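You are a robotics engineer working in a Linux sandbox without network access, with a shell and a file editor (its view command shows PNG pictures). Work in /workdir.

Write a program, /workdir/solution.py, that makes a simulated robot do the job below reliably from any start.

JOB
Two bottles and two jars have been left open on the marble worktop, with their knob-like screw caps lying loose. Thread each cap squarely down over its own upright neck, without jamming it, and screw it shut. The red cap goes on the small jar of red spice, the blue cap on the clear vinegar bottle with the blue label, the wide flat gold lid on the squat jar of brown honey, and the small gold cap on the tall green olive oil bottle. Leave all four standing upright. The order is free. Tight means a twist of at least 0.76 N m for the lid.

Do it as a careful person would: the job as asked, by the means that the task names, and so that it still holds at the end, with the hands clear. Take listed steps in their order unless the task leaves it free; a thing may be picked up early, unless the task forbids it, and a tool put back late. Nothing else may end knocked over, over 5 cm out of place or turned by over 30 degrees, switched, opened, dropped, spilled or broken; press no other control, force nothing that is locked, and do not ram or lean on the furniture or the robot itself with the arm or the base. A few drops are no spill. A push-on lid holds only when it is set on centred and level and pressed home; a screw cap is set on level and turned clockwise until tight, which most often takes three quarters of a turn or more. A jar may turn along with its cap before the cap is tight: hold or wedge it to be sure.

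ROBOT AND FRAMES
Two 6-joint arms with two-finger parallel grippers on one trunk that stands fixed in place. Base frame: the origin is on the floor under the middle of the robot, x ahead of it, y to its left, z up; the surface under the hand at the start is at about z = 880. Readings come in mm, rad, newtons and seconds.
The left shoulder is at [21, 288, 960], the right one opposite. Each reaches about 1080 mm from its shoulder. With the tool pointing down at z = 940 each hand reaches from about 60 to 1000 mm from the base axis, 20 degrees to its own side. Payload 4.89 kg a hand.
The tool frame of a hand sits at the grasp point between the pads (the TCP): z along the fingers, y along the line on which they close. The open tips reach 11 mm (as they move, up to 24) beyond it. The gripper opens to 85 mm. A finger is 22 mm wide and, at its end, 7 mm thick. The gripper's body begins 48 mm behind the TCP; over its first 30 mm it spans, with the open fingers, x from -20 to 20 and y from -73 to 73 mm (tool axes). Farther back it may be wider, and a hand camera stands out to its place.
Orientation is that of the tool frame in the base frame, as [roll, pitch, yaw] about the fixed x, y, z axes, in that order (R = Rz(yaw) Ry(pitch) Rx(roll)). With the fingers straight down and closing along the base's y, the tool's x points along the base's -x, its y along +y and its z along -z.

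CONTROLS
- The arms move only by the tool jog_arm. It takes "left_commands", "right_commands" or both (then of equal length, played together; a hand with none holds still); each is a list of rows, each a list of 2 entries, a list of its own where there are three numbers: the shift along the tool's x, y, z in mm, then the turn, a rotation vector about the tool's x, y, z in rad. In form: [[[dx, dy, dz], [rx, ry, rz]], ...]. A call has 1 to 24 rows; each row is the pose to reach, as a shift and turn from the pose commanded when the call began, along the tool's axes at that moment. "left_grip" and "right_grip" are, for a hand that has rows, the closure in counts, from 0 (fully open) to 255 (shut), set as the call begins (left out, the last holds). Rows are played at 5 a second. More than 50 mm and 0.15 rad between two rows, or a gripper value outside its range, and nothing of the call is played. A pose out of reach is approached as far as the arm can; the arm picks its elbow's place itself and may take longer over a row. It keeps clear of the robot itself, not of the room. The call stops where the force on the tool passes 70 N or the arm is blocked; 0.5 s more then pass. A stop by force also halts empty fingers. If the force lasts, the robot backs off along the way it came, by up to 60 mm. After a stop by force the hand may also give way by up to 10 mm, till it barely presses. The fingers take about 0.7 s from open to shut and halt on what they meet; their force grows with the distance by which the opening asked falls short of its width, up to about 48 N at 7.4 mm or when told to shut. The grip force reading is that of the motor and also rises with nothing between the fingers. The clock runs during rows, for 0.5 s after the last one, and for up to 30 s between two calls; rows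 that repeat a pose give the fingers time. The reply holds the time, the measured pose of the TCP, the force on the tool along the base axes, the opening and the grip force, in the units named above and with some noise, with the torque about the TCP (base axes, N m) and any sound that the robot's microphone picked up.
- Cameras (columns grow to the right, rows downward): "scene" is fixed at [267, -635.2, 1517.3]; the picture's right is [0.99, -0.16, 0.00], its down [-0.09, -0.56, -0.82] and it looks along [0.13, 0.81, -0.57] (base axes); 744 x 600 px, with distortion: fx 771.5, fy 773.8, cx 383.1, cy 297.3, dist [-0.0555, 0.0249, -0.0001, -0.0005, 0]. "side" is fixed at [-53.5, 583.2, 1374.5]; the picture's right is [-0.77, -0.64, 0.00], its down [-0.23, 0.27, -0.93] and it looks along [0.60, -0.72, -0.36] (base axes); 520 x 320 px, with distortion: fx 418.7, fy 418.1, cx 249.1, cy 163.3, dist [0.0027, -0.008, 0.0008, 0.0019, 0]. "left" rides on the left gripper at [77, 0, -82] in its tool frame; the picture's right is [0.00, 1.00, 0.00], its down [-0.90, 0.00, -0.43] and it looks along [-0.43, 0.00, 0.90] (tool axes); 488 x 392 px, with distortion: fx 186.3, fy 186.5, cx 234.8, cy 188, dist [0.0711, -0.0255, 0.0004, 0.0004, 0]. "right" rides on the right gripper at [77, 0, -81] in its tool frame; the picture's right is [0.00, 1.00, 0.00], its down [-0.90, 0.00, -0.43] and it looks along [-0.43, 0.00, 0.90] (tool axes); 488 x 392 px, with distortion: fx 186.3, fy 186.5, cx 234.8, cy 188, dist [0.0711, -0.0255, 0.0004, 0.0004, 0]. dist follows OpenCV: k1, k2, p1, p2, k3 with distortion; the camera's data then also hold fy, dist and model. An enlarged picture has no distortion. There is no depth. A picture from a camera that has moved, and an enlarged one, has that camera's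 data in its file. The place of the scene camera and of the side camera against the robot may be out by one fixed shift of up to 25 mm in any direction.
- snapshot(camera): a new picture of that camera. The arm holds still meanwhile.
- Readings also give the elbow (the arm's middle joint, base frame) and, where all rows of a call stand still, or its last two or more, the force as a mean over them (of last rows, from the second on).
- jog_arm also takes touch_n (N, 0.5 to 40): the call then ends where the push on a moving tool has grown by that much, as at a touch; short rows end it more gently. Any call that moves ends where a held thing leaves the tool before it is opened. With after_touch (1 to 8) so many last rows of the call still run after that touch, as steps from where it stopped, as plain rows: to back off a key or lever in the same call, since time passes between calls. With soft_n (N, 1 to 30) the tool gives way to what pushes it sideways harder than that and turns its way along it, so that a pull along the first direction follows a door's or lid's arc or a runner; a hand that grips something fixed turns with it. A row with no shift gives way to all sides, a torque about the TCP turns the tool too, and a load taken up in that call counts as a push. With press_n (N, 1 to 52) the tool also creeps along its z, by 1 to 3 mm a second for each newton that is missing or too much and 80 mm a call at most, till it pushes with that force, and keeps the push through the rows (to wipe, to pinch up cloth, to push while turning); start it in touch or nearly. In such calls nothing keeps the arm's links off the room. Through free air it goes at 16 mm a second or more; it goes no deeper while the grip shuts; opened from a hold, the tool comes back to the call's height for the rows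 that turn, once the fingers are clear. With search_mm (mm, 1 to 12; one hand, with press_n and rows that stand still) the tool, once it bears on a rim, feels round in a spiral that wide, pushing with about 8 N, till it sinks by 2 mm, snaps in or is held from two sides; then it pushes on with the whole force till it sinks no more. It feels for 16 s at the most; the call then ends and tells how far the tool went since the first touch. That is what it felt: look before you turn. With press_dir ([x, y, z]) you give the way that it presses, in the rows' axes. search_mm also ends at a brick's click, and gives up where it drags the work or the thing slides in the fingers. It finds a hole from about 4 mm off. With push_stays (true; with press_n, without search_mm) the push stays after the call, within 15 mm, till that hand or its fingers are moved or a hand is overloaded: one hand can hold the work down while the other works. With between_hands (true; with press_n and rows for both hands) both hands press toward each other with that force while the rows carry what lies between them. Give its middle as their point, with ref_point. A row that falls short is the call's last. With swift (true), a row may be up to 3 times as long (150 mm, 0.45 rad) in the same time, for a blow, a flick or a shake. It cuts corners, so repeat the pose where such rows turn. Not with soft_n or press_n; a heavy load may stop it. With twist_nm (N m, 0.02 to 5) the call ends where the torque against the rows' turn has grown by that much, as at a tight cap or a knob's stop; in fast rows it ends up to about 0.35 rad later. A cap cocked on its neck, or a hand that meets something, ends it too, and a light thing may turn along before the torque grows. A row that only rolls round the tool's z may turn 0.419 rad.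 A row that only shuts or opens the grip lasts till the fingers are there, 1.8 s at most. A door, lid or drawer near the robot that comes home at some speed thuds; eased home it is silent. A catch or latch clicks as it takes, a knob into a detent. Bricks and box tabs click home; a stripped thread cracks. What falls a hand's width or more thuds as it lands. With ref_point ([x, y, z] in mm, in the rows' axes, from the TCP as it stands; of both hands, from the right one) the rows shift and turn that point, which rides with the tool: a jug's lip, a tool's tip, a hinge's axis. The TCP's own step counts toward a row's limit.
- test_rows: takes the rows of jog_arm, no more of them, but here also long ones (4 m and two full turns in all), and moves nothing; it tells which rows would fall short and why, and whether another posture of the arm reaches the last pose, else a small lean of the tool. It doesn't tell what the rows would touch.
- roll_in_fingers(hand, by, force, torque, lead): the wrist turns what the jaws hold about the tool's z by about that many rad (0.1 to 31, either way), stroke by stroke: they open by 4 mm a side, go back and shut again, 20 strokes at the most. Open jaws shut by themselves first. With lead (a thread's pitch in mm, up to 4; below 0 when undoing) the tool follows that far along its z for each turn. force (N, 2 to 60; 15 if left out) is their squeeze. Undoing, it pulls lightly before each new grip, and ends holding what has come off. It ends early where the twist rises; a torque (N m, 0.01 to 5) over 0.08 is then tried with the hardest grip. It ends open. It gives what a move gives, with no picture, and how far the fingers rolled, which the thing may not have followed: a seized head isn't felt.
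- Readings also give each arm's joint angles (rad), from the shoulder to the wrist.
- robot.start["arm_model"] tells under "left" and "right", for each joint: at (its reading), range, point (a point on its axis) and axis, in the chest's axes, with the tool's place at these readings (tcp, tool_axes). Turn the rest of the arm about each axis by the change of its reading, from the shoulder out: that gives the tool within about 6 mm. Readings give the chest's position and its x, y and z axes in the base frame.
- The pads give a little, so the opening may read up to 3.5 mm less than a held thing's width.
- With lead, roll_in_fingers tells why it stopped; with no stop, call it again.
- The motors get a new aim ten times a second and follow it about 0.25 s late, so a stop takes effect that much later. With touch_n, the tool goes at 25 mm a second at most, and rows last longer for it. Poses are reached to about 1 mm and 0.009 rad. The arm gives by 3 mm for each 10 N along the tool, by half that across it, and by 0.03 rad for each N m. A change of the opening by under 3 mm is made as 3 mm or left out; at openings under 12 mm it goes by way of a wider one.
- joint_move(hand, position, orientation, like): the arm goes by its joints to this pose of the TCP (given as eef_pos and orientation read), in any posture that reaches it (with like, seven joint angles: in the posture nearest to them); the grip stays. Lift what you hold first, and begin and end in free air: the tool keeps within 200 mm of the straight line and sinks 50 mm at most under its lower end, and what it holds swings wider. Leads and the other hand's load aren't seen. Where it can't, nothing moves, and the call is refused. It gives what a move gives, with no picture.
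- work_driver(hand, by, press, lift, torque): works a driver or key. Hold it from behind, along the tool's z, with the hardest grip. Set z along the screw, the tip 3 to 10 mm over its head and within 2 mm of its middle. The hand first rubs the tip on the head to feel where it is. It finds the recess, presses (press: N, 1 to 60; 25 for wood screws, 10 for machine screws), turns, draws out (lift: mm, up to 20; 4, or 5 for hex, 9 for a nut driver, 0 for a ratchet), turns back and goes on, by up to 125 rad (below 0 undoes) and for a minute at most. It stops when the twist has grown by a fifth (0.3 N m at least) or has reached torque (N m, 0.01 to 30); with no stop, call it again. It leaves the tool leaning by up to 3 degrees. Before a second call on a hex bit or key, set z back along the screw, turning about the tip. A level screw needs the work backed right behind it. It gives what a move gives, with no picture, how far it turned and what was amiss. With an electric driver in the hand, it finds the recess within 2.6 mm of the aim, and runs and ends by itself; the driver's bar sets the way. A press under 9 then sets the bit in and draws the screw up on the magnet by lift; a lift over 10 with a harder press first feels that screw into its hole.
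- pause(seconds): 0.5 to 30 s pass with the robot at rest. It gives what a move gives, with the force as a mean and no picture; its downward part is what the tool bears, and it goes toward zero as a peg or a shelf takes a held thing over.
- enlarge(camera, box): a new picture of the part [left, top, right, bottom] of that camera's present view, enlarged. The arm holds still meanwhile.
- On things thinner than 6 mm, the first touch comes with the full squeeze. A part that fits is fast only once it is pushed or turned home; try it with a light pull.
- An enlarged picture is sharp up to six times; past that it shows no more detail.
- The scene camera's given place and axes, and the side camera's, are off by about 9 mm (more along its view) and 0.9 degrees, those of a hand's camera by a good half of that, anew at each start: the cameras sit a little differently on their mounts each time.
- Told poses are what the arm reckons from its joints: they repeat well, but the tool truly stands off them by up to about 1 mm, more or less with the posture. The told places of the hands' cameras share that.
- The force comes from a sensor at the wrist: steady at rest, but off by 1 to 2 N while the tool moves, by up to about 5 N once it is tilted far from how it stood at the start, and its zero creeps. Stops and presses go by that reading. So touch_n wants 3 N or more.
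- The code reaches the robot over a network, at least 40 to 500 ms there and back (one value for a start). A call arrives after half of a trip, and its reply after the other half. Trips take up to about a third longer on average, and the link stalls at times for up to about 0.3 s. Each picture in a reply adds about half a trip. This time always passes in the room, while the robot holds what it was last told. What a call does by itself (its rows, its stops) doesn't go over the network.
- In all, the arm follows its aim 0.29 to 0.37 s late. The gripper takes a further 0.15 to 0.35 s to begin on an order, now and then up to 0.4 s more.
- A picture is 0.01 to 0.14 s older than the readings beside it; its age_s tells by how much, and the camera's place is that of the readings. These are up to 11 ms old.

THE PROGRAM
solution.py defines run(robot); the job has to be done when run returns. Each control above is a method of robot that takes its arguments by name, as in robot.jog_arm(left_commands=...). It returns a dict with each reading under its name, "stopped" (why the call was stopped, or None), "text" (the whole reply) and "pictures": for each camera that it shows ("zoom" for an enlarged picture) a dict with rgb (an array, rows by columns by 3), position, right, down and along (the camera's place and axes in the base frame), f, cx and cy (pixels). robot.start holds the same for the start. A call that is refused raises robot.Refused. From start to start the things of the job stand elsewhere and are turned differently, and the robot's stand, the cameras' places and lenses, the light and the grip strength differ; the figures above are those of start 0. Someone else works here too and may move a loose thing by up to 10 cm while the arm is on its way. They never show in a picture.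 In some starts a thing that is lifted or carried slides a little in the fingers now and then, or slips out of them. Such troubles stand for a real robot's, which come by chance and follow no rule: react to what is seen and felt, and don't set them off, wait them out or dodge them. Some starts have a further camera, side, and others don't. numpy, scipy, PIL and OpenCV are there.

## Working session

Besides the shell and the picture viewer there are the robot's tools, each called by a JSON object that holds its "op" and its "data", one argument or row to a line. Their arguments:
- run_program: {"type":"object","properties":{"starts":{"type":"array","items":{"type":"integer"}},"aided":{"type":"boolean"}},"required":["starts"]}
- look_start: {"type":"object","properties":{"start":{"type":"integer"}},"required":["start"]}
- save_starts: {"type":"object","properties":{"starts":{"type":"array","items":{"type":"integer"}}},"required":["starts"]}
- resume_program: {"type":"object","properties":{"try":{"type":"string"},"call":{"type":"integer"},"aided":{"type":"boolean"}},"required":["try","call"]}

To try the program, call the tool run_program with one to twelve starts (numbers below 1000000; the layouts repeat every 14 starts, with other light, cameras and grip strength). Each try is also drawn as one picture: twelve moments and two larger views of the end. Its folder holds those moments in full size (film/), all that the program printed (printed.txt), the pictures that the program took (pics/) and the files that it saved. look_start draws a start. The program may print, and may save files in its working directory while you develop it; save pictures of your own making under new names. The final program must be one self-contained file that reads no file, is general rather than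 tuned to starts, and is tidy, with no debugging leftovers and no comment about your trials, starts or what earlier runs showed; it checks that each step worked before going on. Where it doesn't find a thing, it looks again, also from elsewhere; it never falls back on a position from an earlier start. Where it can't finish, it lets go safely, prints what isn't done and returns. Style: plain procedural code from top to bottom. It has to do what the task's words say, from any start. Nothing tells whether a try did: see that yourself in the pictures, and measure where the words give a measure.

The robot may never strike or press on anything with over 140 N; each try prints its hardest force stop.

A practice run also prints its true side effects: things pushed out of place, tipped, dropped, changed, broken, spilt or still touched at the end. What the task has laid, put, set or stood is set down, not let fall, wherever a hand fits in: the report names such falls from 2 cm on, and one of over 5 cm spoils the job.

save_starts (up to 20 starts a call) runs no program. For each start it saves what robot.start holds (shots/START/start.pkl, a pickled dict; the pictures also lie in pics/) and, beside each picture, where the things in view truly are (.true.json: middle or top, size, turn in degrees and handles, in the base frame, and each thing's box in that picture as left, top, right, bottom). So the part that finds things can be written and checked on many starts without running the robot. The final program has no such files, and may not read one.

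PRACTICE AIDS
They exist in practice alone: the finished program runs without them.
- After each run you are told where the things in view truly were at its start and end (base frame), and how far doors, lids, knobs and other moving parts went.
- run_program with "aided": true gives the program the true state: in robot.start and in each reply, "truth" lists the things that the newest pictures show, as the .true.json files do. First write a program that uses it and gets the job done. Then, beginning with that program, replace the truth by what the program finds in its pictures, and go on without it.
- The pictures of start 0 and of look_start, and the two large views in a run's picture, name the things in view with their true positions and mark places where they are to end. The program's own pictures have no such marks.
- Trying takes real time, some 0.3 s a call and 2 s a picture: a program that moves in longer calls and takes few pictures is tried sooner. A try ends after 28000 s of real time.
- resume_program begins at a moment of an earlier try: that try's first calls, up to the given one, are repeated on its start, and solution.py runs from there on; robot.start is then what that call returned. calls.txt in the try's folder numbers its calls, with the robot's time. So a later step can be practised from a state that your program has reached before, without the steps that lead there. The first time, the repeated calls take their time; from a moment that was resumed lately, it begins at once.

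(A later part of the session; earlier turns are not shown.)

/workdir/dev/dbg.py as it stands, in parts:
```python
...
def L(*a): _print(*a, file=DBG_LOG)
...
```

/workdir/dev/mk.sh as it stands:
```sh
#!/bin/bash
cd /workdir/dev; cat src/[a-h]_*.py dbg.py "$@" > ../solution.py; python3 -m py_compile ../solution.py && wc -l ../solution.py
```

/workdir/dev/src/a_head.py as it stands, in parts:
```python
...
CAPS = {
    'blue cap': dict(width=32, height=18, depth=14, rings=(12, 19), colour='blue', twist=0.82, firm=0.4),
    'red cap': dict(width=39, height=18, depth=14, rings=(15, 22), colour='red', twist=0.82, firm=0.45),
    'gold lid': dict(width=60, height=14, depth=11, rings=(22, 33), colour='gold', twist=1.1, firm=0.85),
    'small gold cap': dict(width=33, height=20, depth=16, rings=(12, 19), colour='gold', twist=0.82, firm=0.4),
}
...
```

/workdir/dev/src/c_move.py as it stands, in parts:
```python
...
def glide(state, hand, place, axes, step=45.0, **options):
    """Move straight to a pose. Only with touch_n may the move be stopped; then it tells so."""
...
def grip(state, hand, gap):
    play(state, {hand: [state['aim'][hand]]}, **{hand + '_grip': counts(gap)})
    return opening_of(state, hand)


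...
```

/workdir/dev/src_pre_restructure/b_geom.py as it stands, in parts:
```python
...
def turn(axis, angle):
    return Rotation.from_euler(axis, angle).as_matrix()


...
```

{"op": "run_program", "data": {
  "starts": [33,25],
  "aided": true
}}

```text
start 33: the program ran to its end; ended at 1043 s after 529 calls; force stops 0; side effects: none; picture: runs/026_start33/film.png
truly, at the start (base frame, mm): spice jar middle [438.0, -89.0, 930.0], turned -4.0 degrees; honey jar middle [425.0, 116.0, 928.0], turned -168.0 degrees; bottle of white vinegar middle [442.0, -307.0, 996.0], turned 134.0 degrees; olive oil bottle middle [494.0, 224.0, 1024.0], turned 94.0 degrees; lid middle [320.0, -150.0, 889.0], turned 90.0 degrees; lid middle [330.0, 220.0, 890.0], turned 90.0 degrees; lid middle [330.0, 100.0, 887.0], turned 90.0 degrees
truly, at the end (base frame, mm): spice jar middle [438.0, -90.0, 930.0], turned -5.0 degrees; honey jar middle [424.0, 115.0, 928.0], turned -177.0 degrees; bottle of white vinegar middle [444.0, -309.0, 996.0], turned 131.0 degrees; olive oil bottle middle [493.0, 225.0, 1024.0], turned 94.0 degrees; lid middle [444.0, -309.0, 1107.0], turned 151.0 degrees; salt mill top middle [560.0, -560.0, 1009.0], turned to 0.0 degrees (shut 0.0, open 360.0); pepper mill top middle [550.0, -640.0, 1009.0], turned to 0.0 degrees (shut 0.0, open 360.0); lid middle [493.0, 225.0, 1161.0], turned -176.0 degrees; salt mill middle [560.0, -560.0, 934.0], turned 90.0 degrees; pepper mill middle [550.0, -640.0, 934.0], turned 90.0 degrees
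truly, parts that move: dial turns from 0 (shut) to 355 (open) degrees: 0 at the start, 0 to 0 on the way, 0 at the end; garlic press lever turns from 0 (shut) to 140 (open) degrees: -0 at the start, -0 to -0 on the way, -0 at the end; salt mill top turns from 0 (shut) to 360 (open) degrees: 0 at the start, 0 to 0 on the way, 0 at the end; pepper mill top turns from 0 (shut) to 360 (open) degrees: 0 at the start, 0 to 0 on the way, 0 at the end
Trouble: the blue cap has slipped out of the fingers
The blue cap is tight on the vinegar bottle.
The red cap is tight on the spice jar.
The small gold cap is tight on the oil bottle.
The gold lid is tight on the honey jar.

start 25: the program ran to its end; ended at 862 s after 492 calls; force stops 0; side effects: none; picture: runs/026_start25/film.png
truly, at the start (base frame, mm): spice jar middle [316.0, -121.0, 930.0], turned -16.0 degrees; honey jar middle [442.0, 59.0, 928.0], turned -61.0 degrees; bottle of white vinegar middle [326.0, -394.0, 996.0], turned 157.0 degrees; olive oil bottle middle [422.0, 203.0, 1024.0], turned 161.0 degrees; lid middle [330.0, 170.0, 890.0], turned 90.0 degrees; lid middle [330.0, 50.0, 887.0], turned 90.0 degrees; lid middle [320.0, -200.0, 889.0], turned 90.0 degrees; egg middle [580.0, -291.0, 904.0], turned 77.0 degrees; egg middle [579.0, -346.0, 904.0], turned 77.0 degrees; lid middle [320.0, -60.0, 889.0], turned 90.0 degrees; glass scraps bowl middle [610.0, 155.0, 913.0], turned 90.0 degrees; egg middle [646.0, -292.0, 904.0], turned 80.0 degrees; egg dish middle [615.0, -310.0, 894.0], turned 90.0 degrees
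truly, at the end (base frame, mm): spice jar middle [317.0, -122.0, 930.0], turned -18.0 degrees; honey jar middle [441.0, 58.0, 928.0], turned -62.0 degrees; bottle of white vinegar middle [324.0, -394.0, 996.0], turned 154.0 degrees; olive oil bottle middle [420.0, 203.0, 1024.0], turned 161.0 degrees; lid middle [324.0, -394.0, 1107.0], turned 119.0 degrees; salt mill top middle [560.0, -610.0, 1009.0], turned to 0.0 degrees (shut 0.0, open 360.0); lid middle [420.0, 203.0, 1162.0], turned -158.0 degrees; pepper mill top middle [550.0, -690.0, 1009.0], turned to 0.0 degrees (shut 0.0, open 360.0); salt mill middle [560.0, -610.0, 934.0], turned 90.0 degrees
truly, parts that move: dial turns from 0 (shut) to 355 (open) degrees: 0 at the start, 0 to 0 on the way, 0 at the end; garlic press lever turns from 0 (shut) to 140 (open) degrees: -0 at the start, -0 to -0 on the way, -0 at the end; salt mill top turns from 0 (shut) to 360 (open) degrees: 0 at the start, 0 to 0 on the way, 0 at the end; pepper mill top turns from 0 (shut) to 360 (open) degrees: 0 at the start, 0 to 0 on the way, 0 at the end
The blue cap is tight on the vinegar bottle.
The red cap is tight on the spice jar.
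The small gold cap is tight on the oil bottle.
The gold lid is tight on the honey jar.
```

```bash
cd /workdir; for d in runs/026*; do echo $d; grep -E "^(FEEL|LIE|UNLIKE|PRINT|TB|TOP|TIGHTEN|SHIFT|SPOT|BOX|PLAN)" $d/log.txt | cut -c1-200; done; grep -B8 -A6 "^PRINT Trouble" runs/026_start33/log.txt | cut -c1-250
```

```text
runs/026_start25
PLAN vinegar bottle right: 61 az-70 t4 u1 h125 n21 w-0.07 [ 1.02  0.33  1.47  0.16 -1.37 -0.01]
LIE blue cap ('upright', None) truth (320.0, -200.0, 889.0, 90.0, 0)
FEEL [ 0.3 -0.1 -1.9] side [-0.61  0.79] T [0.06 0.21 0.01] F [1.2, 0.0, 6.1] at [ 329.9 -394.8 1139.6]
FEEL [ -0.8   0.  -11.9] side [ 0.89 -0.45] T [-0.08  0.07 -0.04] F [-0.3, 0.7, 5.4] at [ 324.9 -394.  1127.7]
PLAN vinegar bottle right: 61 az-70 t4 u1 h125 n21 w-0.07 [ 1.02  0.33  1.47  0.16 -1.37 -0.01]
TIGHTEN True
TOP 3.2
PLAN spice jar left: 62 az10 t13 u-1 h48 n21 w-0.75 [ 1.21 -0.34  1.96 -0.37 -2.57 -2.78]
LIE red cap ('upright', None) truth (320.0, -60.0, 889.0, 90.0, 0)
FEEL [ 0.1  0.5 -1.6] side [0.83 0.55] T [0.03 0.08 0.  ] F [0.0, -0.1, 5.6] at [ 313.5 -123.6 1006.2]
FEEL [  0.4   0.8 -11.3] side [-0.78 -0.62] T [-0.18  0.26  0.  ] F [0.1, 0.2, 6.9] at [ 316.4 -120.3  994.9]
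PLAN spice jar left: 62 az10 t13 u-1 h48 n21 w-0.75 [ 1.22 -0.33  1.96 -0.38 -2.57 -2.77]
TIGHTEN True
TOP 2.8
PLAN oil bottle left: 64 az70 t4 u1 h160 n21 w-0.75 [ 0.56  0.03  1.83  0.2  -0.91 -0.05]
LIE small gold cap ('upright', None) truth (330.0, 170.0, 890.0, 90.0, 0)
FEEL [ 0.2 -0.1 -2.5] side [ 1.   -0.09] T [ 0.03 -0.05  0.01] F [-0.4, -0.1, 5.6] at [ 418.   202.1 1193.9]
FEEL [ -0.7   0.2 -13.5] side [-0.96 -0.29] T [-0.08  0.04  0.01] F [-1.0, 0.9, 5.4] at [ 421.1  202.4 1180.4]
PLAN oil bottle left: 64 az69 t4 u1 h160 n21 w-0.75 [ 0.57  0.03  1.84  0.21 -0.94 -0.05]
TIGHTEN True
TOP 3.0
PLAN honey jar right: 55 az-10 t8 u1 h56 n14 w-0.75 [ 0.93 -0.19  1.99  0.04 -2.32  0.13]
LIE gold lid ('upright', None) truth (330.0, 50.0, 887.0, 90.0, 0)
FEEL [ 0.3  0.4 -1.8] side [ 0.89 -0.46] T [-0.09 -0.08  0.02] F [0.1, 1.1, 5.2] at [438.6  57.5 998.3]
FEEL [-0.4 -0.2 -7.3] side [ 0.77 -0.64] T [-0.06  0.09  0.  ] F [-1.5, -0.7, 7.7] at [441.5  58.7 991. ]
PLAN honey jar right: 55 az-10 t8 u1 h56 n14 w-0.75 [ 0.93 -0.19  1.99  0.04 -2.32  0.13]
TIGHTEN True
TOP 3.2
PRINT The blue cap is tight on the vinegar bottle.
PRINT The red cap is tight on the spice jar.
PRINT The small gold cap is tight on the oil bottle.
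PRINT The gold lid is tight on the honey jar.
runs/026_start33
PLAN vinegar bottle right: 66 az-50 t4 u1 h75 n21 w-0.4 [ 0.96  0.28  1.54  0.18 -1.66  0.01]
LIE blue cap ('upright', None) truth (320.0, -150.0, 889.0, 90.0, 0)
PRINT Trouble: the blue cap has slipped out of the fingers
TB play:251 < glide:270 < rise:991 < lift_cap:1026 < pick_cap:1035 < put_cap_on:1124 < next_step:1314 < one_round:1331 < run:1342
PLAN vinegar bottle right: 66 az-50 t4 u1 h75 n21 w-0.4 [ 0.96  0.28  1.54  0.18 -1.66  0.01]
UNLIKE blue cap 0.204 allowed 0.1 first round 0.5
LIE blue cap ('upside down', None) truth (317.0, -218.0, 889.0, -101.0, 180)
SPOT [ 325.63141619 -225.        ] [-0.17 -0.99 -0.  ]
SPOT [ 325.63141619 -225.        ] [-0.17 -0.99 -0.  ]
PLAN vinegar bottle right: 66 az-50 t4 u1 h75 n21 w-0.4 [ 0.96  0.28  1.54  0.18 -1.66  0.01]
UNLIKE blue cap 0.029 allowed 0.173 first round 0.5
LIE blue cap ('upright', None) truth (326.0, -224.0, 889.0, 83.0, 0)
FEEL [ 0.3  0.5 -3. ] side [ 0.94 -0.35] T [-0.04 -0.08  0.  ] F [0.8, 0.7, 4.4] at [ 437.9 -308.3 1139.3]
FEEL [  0.6  -0.4 -11.5] side [ 0.24 -0.97] T [-0.11 -0.03  0.02] F [0.9, 0.7, 7.6] at [ 442.2 -308.6 1127.8]
PLAN vinegar bottle right: 66 az-50 t4 u1 h75 n21 w-0.4 [ 0.96  0.28  1.53  0.18 -1.65  0.01]
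TIGHTEN True
TOP 2.4
PLAN spice jar left: 58 az20 t8 u1 h56 n21 w-0.75 [ 0.62 -0.44  2.15 -0.01 -1.84  0.04]
LIE red cap ('upright', None) truth (320.0, -10.0, 889.0, 90.0, 0)
FEEL [ 0.3  0.  -1.9] side [0.32 0.95] T [ 0.   -0.08 -0.02] F [-0.8, -0.4, 5.7] at [ 435.4  -93.  1006.7]
FEEL [  0.3   0.2 -11.5] side [-0.45 -0.89] T [-0.09  0.03 -0.04] F [-1.5, -0.5, 7.6] at [438.5 -90.4 995.2]
PLAN spice jar left: 58 az20 t8 u1 h56 n21 w-0.75 [ 0.62 -0.44  2.15 -0.   -1.83  0.04]
TIGHTEN True
TOP 2.4
PLAN oil bottle left: 51 az92 t13 u-1 h160 n21 w-0.75 [ 0.39  0.48  1.1  -0.57 -0.42  2.6 ]
LIE small gold cap ('upright', None) truth (330.0, 220.0, 890.0, 90.0, 0)
FEEL [ 0.2  0.2 -2.2] side [ 1.  -0.1] T [ 0.07 -0.03  0.04] F [-0.3, 0.0, 6.3] at [ 492.   220.9 1195. ]
FEEL [ -0.2   0.6 -13.4] side [-0.45 -0.89] T [0.07 0.02 0.  ] F [1.2, 0.3, 6.4] at [ 494.1  224.4 1181.6]
PLAN oil bottle left: 51 az92 t13 u1 h125 n21 w-0.75 [ 0.39  0.5   1.17 -0.49 -0.42 -0.55]
TIGHTEN True
TOP 2.3
PLAN honey jar right: 53 az-10 t8 u1 h56 n15 w-0.75 [ 0.83 -0.37  2.12 -0.   -2.22  0.11]
LIE gold lid ('upright', None) truth (330.0, 100.0, 887.0, 90.0, 0)
FEEL [ 0.4 -0.6 -3.5] side [-0.29  0.96] T [0.21 0.06 0.05] F [0.0, -0.4, 5.3] at [421.6 114.2 997.4]
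FEEL [ 0.4  0.7 -7.3] side [-0.73  0.68] T [0.26 0.17 0.02] F [1.3, 1.0, 5.4] at [425.5 116.3 990.1]
PLAN honey jar right: 53 az-10 t8 u1 h56 n15 w-0.75 [ 0.83 -0.37  2.12 -0.   -2.22  0.11]
TIGHTEN True
TOP 2.4
PRINT The blue cap is tight on the vinegar bottle.
PRINT The red cap is tight on the spice jar.
PRINT The small gold cap is tight on the oil bottle.
PRINT The gold lid is tight on the honey jar.
C 46 79.4 sight_cap/look_down/travel   (l F0 g85) R[304.5, -226.3, 985.9] y1.31 F[0.1, 0.5, 0.9] T0.02 g85.0/0  
C 47 None sight_cap/look_down/picture {'camera': 'right'}   
SIGHT [ 319.6 -150.8] [-1.  -0.1] 0.5
LIE blue cap ('upright', None) truth (320.0, -150.0, 889.0, 90.0, 0)
C 48 81.8 pick_cap/come_down/travel {'right_grip': 111}  (l F1 g85) R[319.9, -151.3, 942.2] y1.54 F[0.2, 0.7, 0.7] T0.02 g48.4/0  
C 49 85.2 pick_cap/come_down/glide {'touch_n': 5}  (l F0 g85) R[319.9, -151.1, 907.4] y1.54 F[0.3, 0.4, 0.7] T0.01 g48.0/0  
C 50 86.8 pick_cap/lift_cap/shut_on/grip {'right_grip': 255}  (l F1 g85) R[319.9, -151.1, 907.5] y1.54 F[0.3, 0.4, 1.2] T0.02 g31.2/48  
C 51 88.4 pick_cap/lift_cap/rise/glide   (l F0 g85) R[320.0, -151.3, 950.5] y1.54 F[0.2, 0.4, -0.1] T-0.01 g0.0/32 blue!(317,-218,889,-101,180) ['stopped in row 4 (right hand): the held thing left the tool; the commanded pose is now the measured one'
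PRINT Trouble: the blue cap has slipped out of the fingers
TB play:251 < glide:270 < rise:991 < lift_cap:1026 < pick_cap:1035 < put_cap_on:1124 < next_step:1314 < one_round:1331 < run:1342
C 52 None print {'camera': 'scene'}   ['taken']
C 53 90.0 withdraw/grip {'right_grip': 219}  (l F1 g85) R[320.1, -151.2, 950.4] y1.54 F[0.2, 0.4, -0.2] T-0.01 g12.1/0  
C 54 93.8 withdraw/rise/glide   (l F1 g85) R[319.8, -151.3, 1210.9] y1.54 F[0.1, 0.4, -0.4] T-0.02 g12.1/0  
C 55 97.4 withdraw/rest/travel   (l F1 g85) R[387.2, -541.8, 1329.8] y-3.14 F[-0.1, 0.6, 0.0] T-0.02 g12.1/0  
C 56 100.6 survey/look_with_both {'left_grip': 0, 'right_grip': 0}  L[480.0, 320.3, 1290.8] y-3.14 F[-0.1, 0.1, -0.3] T-0.01 g85.0/0 R[479.9, -129.8, 1290.9] y3.14 F[0.1, 0.5, 0.3] T-0.01 g85.0/0  
```

```bash
cd /workdir/dev; cat > h1.py <<'EOF'

DBG_MAX_TROUBLES = 14
H_RNG = np.random.default_rng()
H_sight = sight
def sight(state, hand, name, roll=None):
    H_sight(state, hand, name, roll)
    if sys._getframe(1).f_code.co_name == 'seat_cap':
        a = H_RNG.uniform(0, 6.28); off = H_RNG.uniform(1.8, 3.0) * np.array([np.cos(a), np.sin(a)])
        L('BIAS', name, off.round(1), 'true about', state['place'][name].round(1)); state['place'][name] = state['place'][name] + off
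H_DROPS = {c: 1 for c in CAPS}
H_seat = seat_cap
def seat_cap_(state, hand, name):
    cap = state['carried'][hand]
    if H_DROPS[cap]:
        H_DROPS[cap] -= 1
        p, a = state['aim'][hand]
        b = a @ turn('y', H_RNG.uniform(-0.6, 0.6)) @ turn('x', H_RNG.uniform(-0.2, 0.2))
        glide(state, hand, p + [10, 0, H_RNG.uniform(10, 60)], b)
        grip(state, hand, CAPS[cap]['width'] + 10); grip(state, hand, 0)
    H_seat(state, hand, name)
seat_cap = seat_cap_
def close_vessel(state, plan): state['tight'].add(plan['name'])
EOF
./mk.sh h1.py
```

```text
1468 ../solution.py
```

{"op": "run_program", "data": {
  "starts": [4,7,9,12],
  "aided": true
}}

```text
start 4: the program ran to its end; ended at 548 s after 301 calls; force stops 0; side effects: vinegar/cap is still touched; picture: runs/027_start4/film.png
truly, at the start (base frame, mm): spice jar middle [442.0, -123.0, 930.0], turned 28.0 degrees; honey jar middle [474.0, 6.0, 928.0], turned -170.0 degrees; bottle of white vinegar middle [449.0, -247.0, 996.0], turned 113.0 degrees; olive oil bottle middle [494.0, 206.0, 1024.0], turned 177.0 degrees; lid middle [380.0, 220.0, 890.0], turned 90.0 degrees; lid middle [380.0, 100.0, 887.0], turned 90.0 degrees
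truly, at the end (base frame, mm): spice jar middle [442.0, -123.0, 930.0], turned 28.0 degrees; honey jar middle [474.0, 6.0, 928.0], turned -170.0 degrees; bottle of white vinegar middle [449.0, -247.0, 996.0], turned 113.0 degrees; olive oil bottle middle [494.0, 206.0, 1024.0], turned 177.0 degrees; lid middle [486.0, -408.0, 1270.0], turned -99.0 degrees; salt mill top middle [610.0, -560.0, 1009.0], turned to 0.0 degrees (shut 0.0, open 360.0); pepper mill top middle [600.0, -640.0, 1009.0], turned to 0.0 degrees (shut 0.0, open 360.0); granite pestle middle [570.0, -435.0, 898.0], turned 90.0 degrees; salt mill middle [610.0, -560.0, 934.0], turned 90.0 degrees; lid middle [370.0, -10.0, 889.0], turned 90.0 degrees; lid middle [380.0, 100.0, 887.0], turned 90.0 degrees; granite mortar middle [657.0, -435.0, 913.0], turned 90.0 degrees; egg middle [629.0, -295.0, 904.0], turned 77.0 degrees; pepper mill middle [600.0, -640.0, 934.0], turned 90.0 degrees; lid middle [380.0, 220.0, 890.0], turned 90.0 degrees; egg middle [630.0, -241.0, 904.0], turned 77.0 degrees
truly, parts that move: dial turns from 0 (shut) to 355 (open) degrees: 0 at the start, 0 to 0 on the way, 0 at the end; salt mill top turns from 0 (shut) to 360 (open) degrees: 0 at the start, 0 to 0 on the way, 0 at the end; pepper mill top turns from 0 (shut) to 360 (open) degrees: 0 at the start, 0 to 0 on the way, 0 at the end; garlic press lever turns from 0 (shut) to 140 (open) degrees: -0 at the start, -0 to -0 on the way, -0 at the end
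Trouble: the blue cap has slipped out of the fingers
Trouble: there is no free spot for the blue cap
Trouble: there is no free spot for the blue cap
Trouble: there is no free spot for the blue cap
Trouble: there is no free spot for the blue cap
Trouble: there is no free spot for the blue cap
Trouble: there is no free spot for the blue cap
Trouble: there is no free spot for the blue cap
Trouble: there is no free spot for the blue cap
Trouble: there is no free spot for the blue cap
Trouble: there is no free spot for the blue cap
Trouble: there is no free spot for the blue cap
Trouble: there is no free spot for the blue cap
Trouble: there is no free spot for the blue cap
ile "solution.py", line 1345, in run
    print('Trouble:', trouble)
    ~~~~~^^^^^^^^^^^^^^^^^^^^^
  File "solution.py", line 1365, in print
    if DBG_S['troubles'] >= DBG_MAX_TROUBLES: raise ValueError('stop')
                                              ^^^^^^^^^^^^^^^^^^^^^^^^
ValueError: stop

start 7: the program ran to its end; ended at 861 s after 535 calls; force stops 0; side effects: spice/cap is still touched; vinegar/cap was dropped, not set down; spice/cap was dropped, not set down; picture: runs/027_start7/film.png
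truly, at the start (base frame, mm): spice jar middle [420.0, -23.0, 930.0], turned -122.0 degrees; honey jar middle [512.0, 136.0, 928.0], turned 77.0 degrees; bottle of white vinegar middle [478.0, -279.0, 996.0], turned -65.0 degrees; olive oil bottle middle [509.0, 303.0, 1024.0], turned 57.0 degrees; lid middle [380.0, 150.0, 887.0], turned 90.0 degrees; lid middle [380.0, 270.0, 890.0], turned 90.0 degrees; lid middle [370.0, -100.0, 889.0], turned 90.0 degrees; lid middle [370.0, 40.0, 889.0], turned 90.0 degrees
truly, at the end (base frame, mm): spice jar middle [420.0, -23.0, 930.0], turned -122.0 degrees; honey jar middle [512.0, 136.0, 928.0], turned 77.0 degrees; bottle of white vinegar middle [478.0, -279.0, 996.0], turned -65.0 degrees; olive oil bottle middle [509.0, 303.0, 1024.0], turned 57.0 degrees; lid middle [393.0, 170.0, 904.0], turned -58.0 degrees; lid middle [380.0, 150.0, 887.0], turned 90.0 degrees; glass scraps bowl middle [660.0, 255.0, 913.0], turned 90.0 degrees; pepper mill top middle [600.0, -590.0, 1009.0], turned to 0.0 degrees (shut 0.0, open 360.0); salt mill top middle [610.0, -510.0, 1009.0], turned to 0.0 degrees (shut 0.0, open 360.0); dial middle [760.0, 380.0, 928.0], turned to 0.0 degrees (shut 0.0, open 355.0); kitchen timer middle [760.0, 380.0, 897.0], turned 70.0 degrees; ramekin middle [790.0, 235.0, 903.0], turned 90.0 degrees
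truly, parts that move: salt mill top turns from 0 (shut) to 360 (open) degrees: 0 at the start, 0 to 0 on the way, 0 at the end; dial turns from 0 (shut) to 355 (open) degrees: 0 at the start, 0 to 0 on the way, 0 at the end; pepper mill top turns from 0 (shut) to 360 (open) degrees: 0 at the start, 0 to 0 on the way, 0 at the end
Trouble: the blue cap has slipped out of the fingers
Trouble: the red cap has slipped out of the fingers
Trouble: the small gold cap has slipped out of the fingers
Trouble: there is no room for the fingers at the small gold cap
Trouble: there is no room for the fingers at the small gold cap
Trouble: there is no room for the fingers at the small gold cap
Trouble: there is no room for the fingers at the small gold cap
Trouble: there is no room for the fingers at the small gold cap
Trouble: there is no room for the fingers at the small gold cap
Trouble: there is no room for the fingers at the small gold cap
Trouble: there is no room for the fingers at the small gold cap
Trouble: there is no room for the fingers at the small gold cap
Trouble: there is no room for the fingers at the small gold cap
Trouble: there is no room for the fingers at the small gold cap
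ile "solution.py", line 1345, in run
    print('Trouble:', trouble)
    ~~~~~^^^^^^^^^^^^^^^^^^^^^
  File "solution.py", line 1365, in print
    if DBG_S['troubles'] >= DBG_MAX_TROUBLES: raise ValueError('stop')
                                              ^^^^^^^^^^^^^^^^^^^^^^^^
ValueError: stop

start 9: the program ran to its end; ended at 745 s after 408 calls; force stops 0; side effects: spice/cap on the floor; picture: runs/027_start9/film.png
truly, at the start (base frame, mm): spice jar middle [437.0, -4.0, 930.0], turned -49.0 degrees; honey jar middle [504.0, 150.0, 928.0], turned 84.0 degrees; bottle of white vinegar middle [471.0, -332.0, 996.0], turned -178.0 degrees; olive oil bottle middle [470.0, 273.0, 1024.0], turned 108.0 degrees; lid middle [370.0, -150.0, 889.0], turned 90.0 degrees; lid middle [370.0, -10.0, 889.0], turned 90.0 degrees; lid middle [380.0, 100.0, 887.0], turned 90.0 degrees
truly, at the end (base frame, mm): spice jar middle [437.0, -4.0, 930.0], turned -49.0 degrees; honey jar middle [504.0, 150.0, 928.0], turned 84.0 degrees; bottle of white vinegar middle [470.0, -332.0, 996.0], turned -178.0 degrees; olive oil bottle middle [469.0, 275.0, 1024.0], turned 108.0 degrees; lid middle [470.0, -332.0, 1110.0], turned 104.0 degrees; lid middle [376.0, -126.0, 887.0], turned -49.0 degrees; salt mill top middle [610.0, -560.0, 1009.0], turned to 0.0 degrees (shut 0.0, open 360.0); pepper mill top middle [600.0, -640.0, 1009.0], turned to 0.0 degrees (shut 0.0, open 360.0); egg middle [630.0, -241.0, 904.0], turned 77.0 degrees; lid middle [469.0, 275.0, 1164.0], turned -60.0 degrees; egg middle [629.0, -296.0, 904.0], turned 77.0 degrees; egg dish middle [665.0, -260.0, 894.0], turned 90.0 degrees
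truly, parts that move: dial turns from 0 (shut) to 355 (open) degrees: 0 at the start, 0 to 0 on the way, 0 at the end; salt mill top turns from 0 (shut) to 360 (open) degrees: 0 at the start, 0 to 0 on the way, 0 at the end; pepper mill top turns from 0 (shut) to 360 (open) degrees: 0 at the start, 0 to 0 on the way, 0 at the end
Trouble: the blue cap has slipped out of the fingers
Trouble: the red cap has slipped out of the fingers
Trouble: the small gold cap has slipped out of the fingers
Trouble: the gold lid has slipped out of the fingers
Trouble: there is no clear way for the left hand
Trouble: there is no clear way for the left hand
Trouble: there is no clear way for the left hand
Trouble: there is no clear way for the left hand
Trouble: there is no clear way for the left hand
Trouble: there is no clear way for the left hand
Trouble: there is no clear way for the left hand
Trouble: there is no clear way for the left hand
Trouble: there is no clear way for the left hand
Trouble: there is no clear way for the left hand
ile "solution.py", line 1345, in run
    print('Trouble:', trouble)
    ~~~~~^^^^^^^^^^^^^^^^^^^^^
  File "solution.py", line 1365, in print
    if DBG_S['troubles'] >= DBG_MAX_TROUBLES: raise ValueError('stop')
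                                              ^^^^^^^^^^^^^^^^^^^^^^^^
ValueError: stop

start 12: the program ran to its end; ended at 1136 s after 578 calls; force stops 0; side effects: none; picture: runs/027_start12/film.png
truly, at the start (base frame, mm): spice jar middle [397.0, -49.0, 930.0], turned -150.0 degrees; honey jar middle [479.0, 134.0, 928.0], turned -102.0 degrees; bottle of white vinegar middle [500.0, -59.0, 996.0], turned -126.0 degrees; olive oil bottle middle [434.0, 267.0, 1024.0], turned 168.0 degrees; lid middle [320.0, -150.0, 889.0], turned 90.0 degrees; lid middle [320.0, -10.0, 889.0], turned 90.0 degrees; lid middle [330.0, 220.0, 890.0], turned 90.0 degrees; lid middle [330.0, 100.0, 887.0], turned 90.0 degrees
truly, at the end (base frame, mm): spice jar middle [397.0, -48.0, 930.0], turned -150.0 degrees; honey jar middle [479.0, 134.0, 928.0], turned -102.0 degrees; bottle of white vinegar middle [499.0, -58.0, 996.0], turned -126.0 degrees; olive oil bottle middle [434.0, 267.0, 1024.0], turned 168.0 degrees; glass scraps bowl middle [610.0, 205.0, 913.0], turned 90.0 degrees; lid middle [460.0, 188.0, 890.0], turned 106.0 degrees; dial middle [710.0, 330.0, 928.0], turned to 0.0 degrees (shut 0.0, open 355.0); ramekin middle [740.0, 185.0, 903.0], turned 90.0 degrees; lid middle [499.0, -58.0, 1110.0], turned 128.0 degrees; kitchen timer middle [710.0, 330.0, 897.0], turned 70.0 degrees; lid middle [330.0, 100.0, 887.0], turned 90.0 degrees; lid middle [397.0, -48.0, 977.0], turned -4.0 degrees; salt mill top middle [560.0, -560.0, 1009.0], turned to 0.0 degrees (shut 0.0, open 360.0); pepper mill top middle [550.0, -640.0, 1009.0], turned to 0.0 degrees (shut 0.0, open 360.0); silicone spatula middle [805.0, 20.0, 886.0], turned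 -89.0 degrees; kitchen scale middle [650.0, 520.0, 889.0], turned 90.0 degrees
truly, parts that move: dial turns from 0 (shut) to 355 (open) degrees: 0 at the start, 0 to 0 on the way, 0 at the end; garlic press lever turns from 0 (shut) to 140 (open) degrees: -0 at the start, -0 to -0 on the way, -0 at the end; salt mill top turns from 0 (shut) to 360 (open) degrees: 0 at the start, 0 to 0 on the way, 0 at the end; pepper mill top turns from 0 (shut) to 360 (open) degrees: 0 at the start, 0 to 0 on the way, 0 at the end
Trouble: the blue cap has slipped out of the fingers
Trouble: there is no free spot for the blue cap
Trouble: the red cap has slipped out of the fingers
Trouble: there is no free spot for the red cap
Trouble: there is no free spot for the red cap
Trouble: the small gold cap has slipped out of the fingers
Trouble: there is no room for the fingers at the small gold cap
Trouble: there is no room for the fingers at the small gold cap
Trouble: there is no room for the fingers at the small gold cap
Trouble: there is no room for the fingers at the small gold cap
Trouble: there is no room for the fingers at the small gold cap
Trouble: there is no room for the fingers at the small gold cap
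Trouble: there is no room for the fingers at the small gold cap
Trouble: there is no room for the fingers at the small gold cap
ile "solution.py", line 1345, in run
    print('Trouble:', trouble)
    ~~~~~^^^^^^^^^^^^^^^^^^^^^
  File "solution.py", line 1365, in print
    if DBG_S['troubles'] >= DBG_MAX_TROUBLES: raise ValueError('stop')
                                              ^^^^^^^^^^^^^^^^^^^^^^^^
ValueError: stop
```

```bash
cd /workdir; for d in runs/027*; do echo $d; grep -E "^(FEEL|LIE|UNLIKE|PRINT|TB|TOP|BIAS|SHIFT|SPOT|BOX)" $d/log.txt | cut -c1-170 | awk '!s[substr($0,1,60)]++'; done
```

```text
runs/027_start12
LIE blue cap ('upright', None) truth (320.0, -150.0, 889.0, 90.0, 0)
PRINT Trouble: the blue cap has slipped out of the fingers
TB play:251 < grip:293 < seat_cap_:1465 < put_cap_on:1125 < next_step:1314 < one_round:1331 < run:1342
UNLIKE blue cap 0.201 allowed 0.1 first round 0.52
LIE blue cap ('upside down', None) truth (330.0, -77.0, 889.0, -121.0, 180)
PRINT Trouble: there is no free spot for the blue cap
TB plan_spot:733 < wrapped:1407 < put_cap_down:1041 < fetch_cap:1055 < put_cap_on:1127 < next_step:1314 < one_round:1331 < run:1342
SPOT [ 324.85665423 -100.        ] [-1.   -0.04  0.  ]
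UNLIKE blue cap 0.194 allowed 0.171 first round 0.52
LIE blue cap ('upside down', None) truth (331.0, -100.0, 897.0, -7.0, 135)
SPOT [ 324.85665423 -150.        ] [ 0.92 -0.39  0.  ]
SPOT [ 324.85665423 -150.        ] [ 0.68 -0.73  0.  ]
UNLIKE blue cap 0.019 allowed 0.164 first round 0.52
LIE blue cap ('upright', None) truth (325.0, -150.0, 889.0, 135.0, 0)
BIAS vinegar bottle [-0.9  2. ] true about [500.1 -59.1]
FEEL [ 0.5  0.3 -1.9] side [0.29 0.96] T [ 0.1   0.06 -0.01] F [0.5, -0.6, 7.4] at [ 496.9  -59.7 1139.2]
FEEL [-0.2 -0.1  0. ] side [-0.39 -0.92] T [-0.01  0.07  0.  ] F [0.4, -0.2, 5.1] at [ 499.   -57.2 1139.2]
FEEL [ 0.   0.2 -0.2] side [-0.2  -0.98] T [-0.04  0.09  0.  ] F [0.6, 0.0, 5.1] at [ 498.5  -58.2 1139. ]
FEEL [-0.1  0.4 -0.2] side [0.24 0.97] T [0.09 0.04 0.01] F [-0.2, -1.1, 6.6] at [ 498.1  -59.1 1139. ]
FEEL [-0.4  0.1 -0.1] side [0.98 0.18] T [0.09 0.   0.  ] F [0.5, -0.4, 4.8] at [ 498.   -57.7 1139.1]
FEEL [ 0. -0.  0.] side [-0.41 -0.91] T [-0.05  0.16  0.01] F [0.5, -0.1, 7.1] at [ 499.3  -57.5 1139.2]
FEEL [-0.3 -0.2 -0.3] side [ 0.83 -0.55] T [0.04 0.04 0.01] F [0.7, -0.3, 6.6] at [ 498.5  -58.9 1138.9]
FEEL [ 0.4 -0.3 -0.2] side [-0.71  0.71] T [0.09 0.14 0.02] F [0.9, -0.5, 7.1] at [ 500.   -59.9 1139. ]
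FEEL [-0.4 -0.2 -0.2] side [ 0.99 -0.14] T [ 0.04 -0.03  0.  ] F [0.4, -0.1, 4.9] at [ 498.7  -59.2 1139. ]
FEEL [ -0.8   0.9 -11.5] side [-0.55 -0.83] T [-0.06  0.19  0.01] F [1.0, 0.4, 5.1] at [ 499.2  -58.5 1127.7]
LIE red cap ('upright', None) truth (320.0, -10.0, 889.0, 90.0, 0)
PRINT Trouble: the red cap has slipped out of the fingers
UNLIKE red cap 0.146 allowed 0.1 first round 0.62
LIE red cap ('upside down', None) truth (265.0, 69.0, 889.0, -6.0, 180)
PRINT Trouble: there is no free spot for the red cap
SPOT [324.85665423   0.        ] [-1.   -0.04  0.  ]
UNLIKE red cap 0.164 allowed 0.124 first round 0.62
LIE red cap ('upside down', None) truth (343.0, 2.0, 889.0, 153.0, 180)
UNLIKE red cap 0.187 allowed 0.14 first round 0.62
LIE red cap ('upside down', None) truth (340.0, 1.0, 889.0, 47.0, 180)
SPOT [ 324.85665423 -150.        ] [ 0.68 -0.73 -0.  ]
UNLIKE red cap 0.014 allowed 0.159 first round 0.62
LIE red cap ('upright', None) truth (325.0, -150.0, 889.0, 12.0, 0)
BIAS spice jar [-1.9 -1.1] true about [396.9 -48.9]
FEEL [ 0.3  0.8 -1.7] side [-0.86 -0.51] T [0.11 0.11 0.03] F [0.0, -0.9, 5.6] at [ 391.8  -51.1 1005.7]
FEEL [ 1.  -0.6 -0.4] side [ 0.95 -0.32] T [0.05 0.09 0.03] F [0.4, -0.7, 5.7] at [ 396.   -50.6 1005.3]
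FEEL [ 0.5  0.4 -0.3] side [0.14 0.99] T [0.17 0.16 0.04] F [0.2, -1.4, 5.4] at [ 397.7  -50.6 1005.4]
FEEL [ -0.4   0.7 -11.8] side [-0.39 -0.92] T [-0.01  0.18  0.03] F [0.5, -0.6, 5.6] at [397.5 -48.6 993.9]
LIE small gold cap ('upright', None) truth (330.0, 220.0, 890.0, 90.0, 0)
PRINT Trouble: the small gold cap has slipped out of the fingers
UNLIKE small gold cap 0.22 allowed 0.1 first round 0.38
LIE small gold cap ('upside down', None) truth (460.0, 188.0, 890.0, 106.0, 180)
PRINT Trouble: there is no room for the fingers at the small gold cap
TB pick_cap:1032 < fetch_cap:1053 < put_cap_on:1127 < next_step:1314 < one_round:1331 < run:1342
UNLIKE small gold cap 0.214 allowed 0.187 first round 0.38
UNLIKE small gold cap 0.217 allowed 0.182 first round 0.38
UNLIKE small gold cap 0.22 allowed 0.185 first round 0.38
UNLIKE small gold cap 0.217 allowed 0.187 first round 0.38
UNLIKE small gold cap 0.222 allowed 0.184 first round 0.38
UNLIKE small gold cap 0.221 allowed 0.188 first round 0.38
UNLIKE small gold cap 0.224 allowed 0.188 first round 0.38
runs/027_start4
LIE blue cap ('upright', None) truth (370.0, -150.0, 889.0, 90.0, 0)
PRINT Trouble: the blue cap has slipped out of the fingers
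TB play:251 < grip:293 < seat_cap_:1465 < put_cap_on:1125 < next_step:1314 < one_round:1331 < run:1342
UNLIKE blue cap 0.184 allowed 0.1 first round 0.49
LIE blue cap ('upside down', None) truth (427.0, -40.0, 889.0, -133.0, 180)
PRINT Trouble: there is no free spot for the blue cap
TB plan_spot:733 < wrapped:1407 < put_cap_down:1041 < fetch_cap:1055 < put_cap_on:1127 < next_step:1314 < one_round:1331 < run:1342
TB plan_spot:733 < wrapped:1407 < put_cap_down:1041 < one_round:1326 < run:1342
SPOT [ 374.85097396 -175.        ] [-1.    0.03  0.  ]
UNLIKE blue cap 0.187 allowed 0.157 first round 0.49
LIE blue cap ('upside down', None) truth (395.0, -170.0, 889.0, 52.0, 180)
UNLIKE blue cap 0.185 allowed 0.159 first round 0.49
LIE blue cap ('upside down', None) truth (397.0, -170.0, 889.0, -112.0, 180)
UNLIKE blue cap 0.186 allowed 0.157 first round 0.49
LIE blue cap ('upside down', None) truth (392.0, -171.0, 889.0, 81.0, 180)
runs/027_start7
LIE blue cap ('upright', None) truth (370.0, -100.0, 889.0, 90.0, 0)
PRINT Trouble: the blue cap has slipped out of the fingers
TB play:251 < grip:293 < seat_cap_:1465 < put_cap_on:1125 < next_step:1314 < one_round:1331 < run:1342
LIE red cap ('upright', None) truth (370.0, 40.0, 889.0, 90.0, 0)
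PRINT Trouble: the red cap has slipped out of the fingers
LIE small gold cap ('upright', None) truth (380.0, 270.0, 890.0, 90.0, 0)
PRINT Trouble: the small gold cap has slipped out of the fingers
UNLIKE small gold cap 0.149 allowed 0.1 first round 0.36
LIE small gold cap ('upside down', None) truth (393.0, 170.0, 904.0, -58.0, 180)
PRINT Trouble: there is no room for the fingers at the small gold cap
TB pick_cap:1032 < fetch_cap:1053 < put_cap_on:1127 < next_step:1314 < one_round:1331 < run:1342
UNLIKE small gold cap 0.165 allowed 0.126 first round 0.36
UNLIKE small gold cap 0.151 allowed 0.14 first round 0.36
UNLIKE small gold cap 0.154 allowed 0.128 first round 0.36
UNLIKE small gold cap 0.152 allowed 0.131 first round 0.36
UNLIKE small gold cap 0.151 allowed 0.129 first round 0.36
UNLIKE small gold cap 0.147 allowed 0.128 first round 0.36
UNLIKE small gold cap 0.156 allowed 0.125 first round 0.36
UNLIKE small gold cap 0.154 allowed 0.133 first round 0.36
UNLIKE small gold cap 0.149 allowed 0.131 first round 0.36
UNLIKE small gold cap 0.147 allowed 0.127 first round 0.36
runs/027_start9
LIE blue cap ('upright', None) truth (370.0, -150.0, 889.0, 90.0, 0)
PRINT Trouble: the blue cap has slipped out of the fingers
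TB play:251 < glide:270 < seat_cap_:1464 < put_cap_on:1125 < next_step:1314 < one_round:1331 < run:1342
UNLIKE blue cap 0.205 allowed 0.1 first round 0.43
LIE blue cap ('upside down', None) truth (421.0, -56.0, 889.0, -144.0, 179)
SPOT [ 374.38560254 -250.        ] [0.47 0.88 0.  ]
UNLIKE blue cap 0.017 allowed 0.174 first round 0.43
LIE blue cap ('upright', None) truth (375.0, -250.0, 889.0, 113.0, 0)
BIAS vinegar bottle [0.9 1.9] true about [ 470.9 -332.1]
FEEL [-0.5  0.1 -2. ] side [-0.26 -0.97] T [-0.04 -0.07 -0.01] F [-1.0, -0.3, 4.8] at [ 467.3 -330.5 1139.3]
FEEL [ 0.5 -0.  -0.1] side [1. 0.] T [ 0.01 -0.13  0.01] F [-2.0, -0.1, 7.6] at [ 472.3 -330.2 1139.2]
FEEL [ 0.7  0.5 -0.1] side [-0.8 -0.6] T [ 0.06 -0.04  0.01] F [-0.7, -0.4, 4.6] at [ 474.3 -329.7 1139.2]
FEEL [ 1.1  0.3 -0.3] side [-0.77  0.63] T [0.13 0.   0.  ] F [-1.0, -0.8, 6.7] at [ 474.4 -330.2 1139. ]
FEEL [-0.1 -0.1 -0.2] side [ 0.71 -0.71] T [-0.06 -0.12  0.03] F [0.9, -0.3, 7.1] at [ 473.3 -329.5 1139.1]
FEEL [ 0.6  0.1 -0.1] side [-0.99  0.11] T [0.03 0.07 0.01] F [-1.0, 0.1, 6.9] at [ 474.8 -330.3 1139.2]
FEEL [-0.2  0.6  0. ] side [-0.88 -0.47] T [ 0.03 -0.01  0.03] F [-1.1, -0.5, 5.2] at [ 473.3 -329.6 1139.3]
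FEEL [ 0.4 -0.9 -0.1] side [-0.98  0.2 ] T [0.02 0.07 0.03] F [0.1, -0.1, 7.8] at [ 472.6 -331.1 1139.2]
FEEL [-0.  -0.4  0. ] side [-0.06 -1.  ] T [-0.05 -0.06  0.02] F [-1.4, -0.2, 7.5] at [ 471.3 -331.2 1139.3]
FEEL [ -0.5   0.5 -11.6] side [-1.   -0.08] T [0.05 0.   0.02] F [-1.2, -0.3, 5.3] at [ 470.7 -332.  1127.7]
LIE red cap ('upright', None) truth (370.0, -10.0, 889.0, 90.0, 0)
PRINT Trouble: the red cap has slipped out of the fingers
TB play:251 < grip:293 < seat_cap_:1465 < put_cap_on:1125 < next_step:1314 < one_round:1331 < run:1342
LIE small gold cap ('upright', None) truth (380.0, 220.0, 890.0, 90.0, 0)
PRINT Trouble: the small gold cap has slipped out of the fingers
UNLIKE small gold cap 0.24 allowed 0.1 first round 0.38
LIE small gold cap ('upside down', None) truth (354.0, 153.0, 890.0, -145.0, 180)
SPOT [ 374.38560254 -125.        ] [ 1. -0. -0.]
UNLIKE small gold cap 0.033 allowed 0.204 first round 0.38
LIE small gold cap ('upright', None) truth (374.0, -125.0, 890.0, -100.0, 0)
BIAS oil bottle [-0.6  1.9] true about [469.5 273.3]
FEEL [-0.  -0.  -6.1] side [-0. -1.] T [-0.11 -0.05  0.  ] F [-0.2, -0.4, 5.8] at [ 465.1  273.9 1190.1]
FEEL [ 0.2 -0.3  0.1] side [ 0.5  -0.87] T [-0.19 -0.06  0.01] F [-0.6, 1.0, 5.7] at [ 469.1  274.9 1190.2]
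FEEL [  0.4   0.5 -13.4] side [ 0.71 -0.71] T [-0.09 -0.04  0.01] F [-1.1, 1.3, 5.6] at [ 470.1  274.3 1176.7]
LIE gold lid ('upright', None) truth (380.0, 100.0, 887.0, 90.0, 0)
PRINT Trouble: the gold lid has slipped out of the fingers
UNLIKE gold lid 0.072 allowed 0.1 first round 0.58
LIE gold lid ('upright', None) truth (408.0, 51.0, 887.0, 88.0, 0)
SPOT [ 374.38560254 -125.        ] [-1.    0.06  0.  ]
PRINT Trouble: there is no clear way for the left hand
TB travel:329 < rest:397 < withdraw:1180 < one_round:1321 < run:1342
```

```bash
cd /workdir; grep -E "FIND (blue|red)" runs/027_start7/log.txt | sed -n '1,14p' | cut -c1-150; grep -E "seat_cap_|^PRINT" runs/027_start7/log.txt | head -12 | cut -c1-260; grep -o "\(blue\|red\)[!:=]([-0-9,]*)" runs/027_start7/log.txt | tr '\n' ' '; ls runs/027_start7/film; grep -B12 -m1 "no clear way" runs/027_start9/log.txt | cut -c1-250
```

```text
FIND blue cap [ 370.  -100.1] 0.79@370,-100 0.11@505,-384 0.10@477,-349 0.09@444,-320
FIND red cap [369.8  39.6] 0.86@370,40 0.51@700,-193 0.48@697,-246 0.27@618,-251
FIND blue cap None 0.10@508,-383 0.08@478,-345 0.08@442,-320 0.13@278,-318
FIND red cap [369.4  39.4] 0.87@369,39 0.14@425,-67 0.11@370,55 0.10@368,30
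FIND blue cap None 0.04@464,-328 0.06@501,-317 0.06@503,-358 0.07@244,-280
FIND red cap [369.6  39.5] 0.86@370,39 0.09@424,-38 0.10@367,32 0.10@368,54
FIND blue cap None 0.05@466,-330 0.07@478,-353 0.07@244,-280 0.05@503,-314
FIND red cap [369.5  39.4] 0.86@369,39 0.07@421,-37 0.08@369,53 0.10@368,34
FIND red cap [369.5  39.4] 0.86@369,39 0.07@421,-37 0.08@369,53 0.10@368,34
FIND blue cap None 0.11@505,-386 0.07@490,-336 0.08@447,-320 0.13@279,-318
FIND red cap None 0.14@424,-66 0.16@422,-4 0.11@385,-31 0.08@461,-25
FIND blue cap None 0.05@466,-328 0.06@502,-316 0.07@505,-360 0.07@242,-281
FIND red cap None 0.09@424,-38 0.11@423,-7 0.05@459,-23 0.02@416,-38
FIND blue cap None 0.05@467,-329 0.05@439,-314 0.07@242,-281 0.07@474,-363
C 53 104.3 seat_cap_/glide   (l F1 g85) R[380.2, -100.6, 970.8] y-2.72 F[-0.1, -1.8, -1.0] T-0.14 g31.6/38 blue!(374,-102,955,90,24) ['head pan, tilt: [0.012, 0.857]']
C 54 105.8 seat_cap_/grip {'right_grip': 129}  (l F1 g85) R[380.2, -100.6, 970.8] y-2.72 F[0.1, -1.9, -1.1] T-0.15 g42.4/0  ['head pan, tilt: [0.012, 0.857]', 'heard: thud, thud']
C 55 107.5 seat_cap_/grip {'right_grip': 255}  (l F0 g85) R[380.2, -100.6, 970.8] y-2.72 F[0.0, -1.8, -1.2] T-0.14 g0.0/31  ['head pan, tilt: [0.012, 0.857]']
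PRINT Trouble: the blue cap has slipped out of the fingers
TB play:251 < grip:293 < seat_cap_:1465 < put_cap_on:1125 < next_step:1314 < one_round:1331 < run:1342
C 97 178.4 seat_cap_/glide   L[379.6, 40.7, 1003.9] y2.88 F[0.6, -0.5, -0.5] T0.01 g38.8/37 (r F1 g85) red!(371,44,989,86,32) ['head pan, tilt: [0.012, 0.857]']
C 98 179.9 seat_cap_/grip {'left_grip': 108}  L[379.6, 40.8, 1003.8] y2.88 F[0.1, -0.5, -0.1] T0.0 g49.6/0 (r F1 g85)  ['head pan, tilt: [0.012, 0.857]', 'heard: thud, thud']
C 99 181.6 seat_cap_/grip {'left_grip': 255}  L[379.6, 40.8, 1003.9] y2.88 F[0.4, -0.4, -0.2] T0.02 g0.0/27 (r F1 g85)  ['head pan, tilt: [0.012, 0.857]']
PRINT Trouble: the red cap has slipped out of the fingers
TB play:251 < grip:293 < seat_cap_:1465 < put_cap_on:1125 < next_step:1314 < one_round:1331 < run:1342
C 168 293.5 seat_cap_/glide   L[389.2, 270.3, 991.3] y-1.86 F[-0.4, 0.1, 0.4] T0.01 g32.5/38 (r F1 g85) gold!(390,268,975,90,8) ['head pan, tilt: [0.012, 0.857]']
C 169 295.1 seat_cap_/grip {'left_grip': 126}  L[389.2, 270.3, 991.2] y-1.86 F[-0.5, 0.4, 0.7] T-0.01 g43.6/0 (r F1 g85) gold!(393,170,904,-58,180) ['head pan, tilt: [0.012, 0.857]']
blue=(370,-100,889,90,0) red=(370,40,889,90,0) blue!(370,-100,933,90,0) blue!(374,-102,955,90,24) red:(370,41,889,90,0) red!(370,41,933,90,0) red!(371,44,989,86,32) 00_0s.png
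01_43s.png
02_88s.png
03_123s.png
04_204s.png
05_295s.png
06_422s.png
07_530s.png
08_637s.png
09_707s.png
10_809s.png
11_861s.png
C 388 710.1 fetch_cap/pick_cap/come_down/settle/glide   L[404.6, 55.5, 937.9] y-0.82 F[-2.2, 1.1, 1.4] T0.03 g76.7/0 (r F1 g85)  
C 389 711.3 fetch_cap/pick_cap/come_down/settle/glide   L[403.3, 55.4, 938.8] y-0.82 F[-1.6, 0.8, 1.3] T0.0 g76.7/0 (r F1 g85)  
C 390 712.6 fetch_cap/pick_cap/come_down/settle/glide   L[404.2, 54.6, 938.0] y-0.82 F[-2.3, 0.9, 1.7] T0.04 g76.7/0 (r F1 g85)  
C 391 716.0 fetch_cap/pick_cap/come_down/glide {'touch_n': 5}  L[404.2, 54.7, 903.0] y-0.82 F[-2.1, 1.2, 1.4] T0.03 g76.7/0 (r F1 g85)  
C 392 718.4 fetch_cap/pick_cap/lift_cap/shut_on/grip {'left_grip': 255}  L[404.2, 54.8, 903.1] y-0.82 F[-2.6, 1.7, 2.4] T0.02 g58.8/43 (r F1 g85)  
C 393 720.0 fetch_cap/pick_cap/lift_cap/rise/glide   L[404.7, 54.6, 949.7] y-0.82 F[-0.7, 1.9, 1.4] T-0.14 g58.8/43 (r F1 g85) LID!(409,50,934,88,0) 
SPOT [ 374.38560254 -125.        ] [-1.    0.06  0.  ]
C 394 728.9 fetch_cap/put_cap_down/travel   L[387.4, -80.6, 1039.5] y-2.60 F[2.7, 1.2, 1.9] T0.04 g58.8/43 (r F1 g85) LID!(386,-79,1022,-19,18) 
C 395 732.7 fetch_cap/put_cap_down/travel   L[381.3, -125.9, 928.7] y3.08 F[2.5, 0.3, 1.3] T0.11 g58.8/43 (r F1 g85) LID!(376,-126,913,-49,0) 
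C 396 737.3 fetch_cap/put_cap_down/set_down/glide {'touch_n': 4}  L[381.3, -126.2, 903.1] y3.08 F[3.6, -0.2, 2.1] T0.07 g58.8/43 (r F1 g85) LID!(376,-126,887,-49,0) ["stopped in row 20 (left hand): the force on the tool changed by as much as was aske
C 397 738.7 fetch_cap/put_cap_down/set_down/grip {'left_grip': 50}  L[381.3, -126.2, 903.1] y3.08 F[3.5, -0.1, 0.9] T0.09 g68.9/0 (r F1 g85)  
C 398 742.9 withdraw/rise/glide   L[381.0, -126.1, 1210.0] y3.08 F[2.5, -0.2, 1.4] T0.06 g68.9/0 (r F1 g85)  
PRINT Trouble: there is no clear way for the left hand
```

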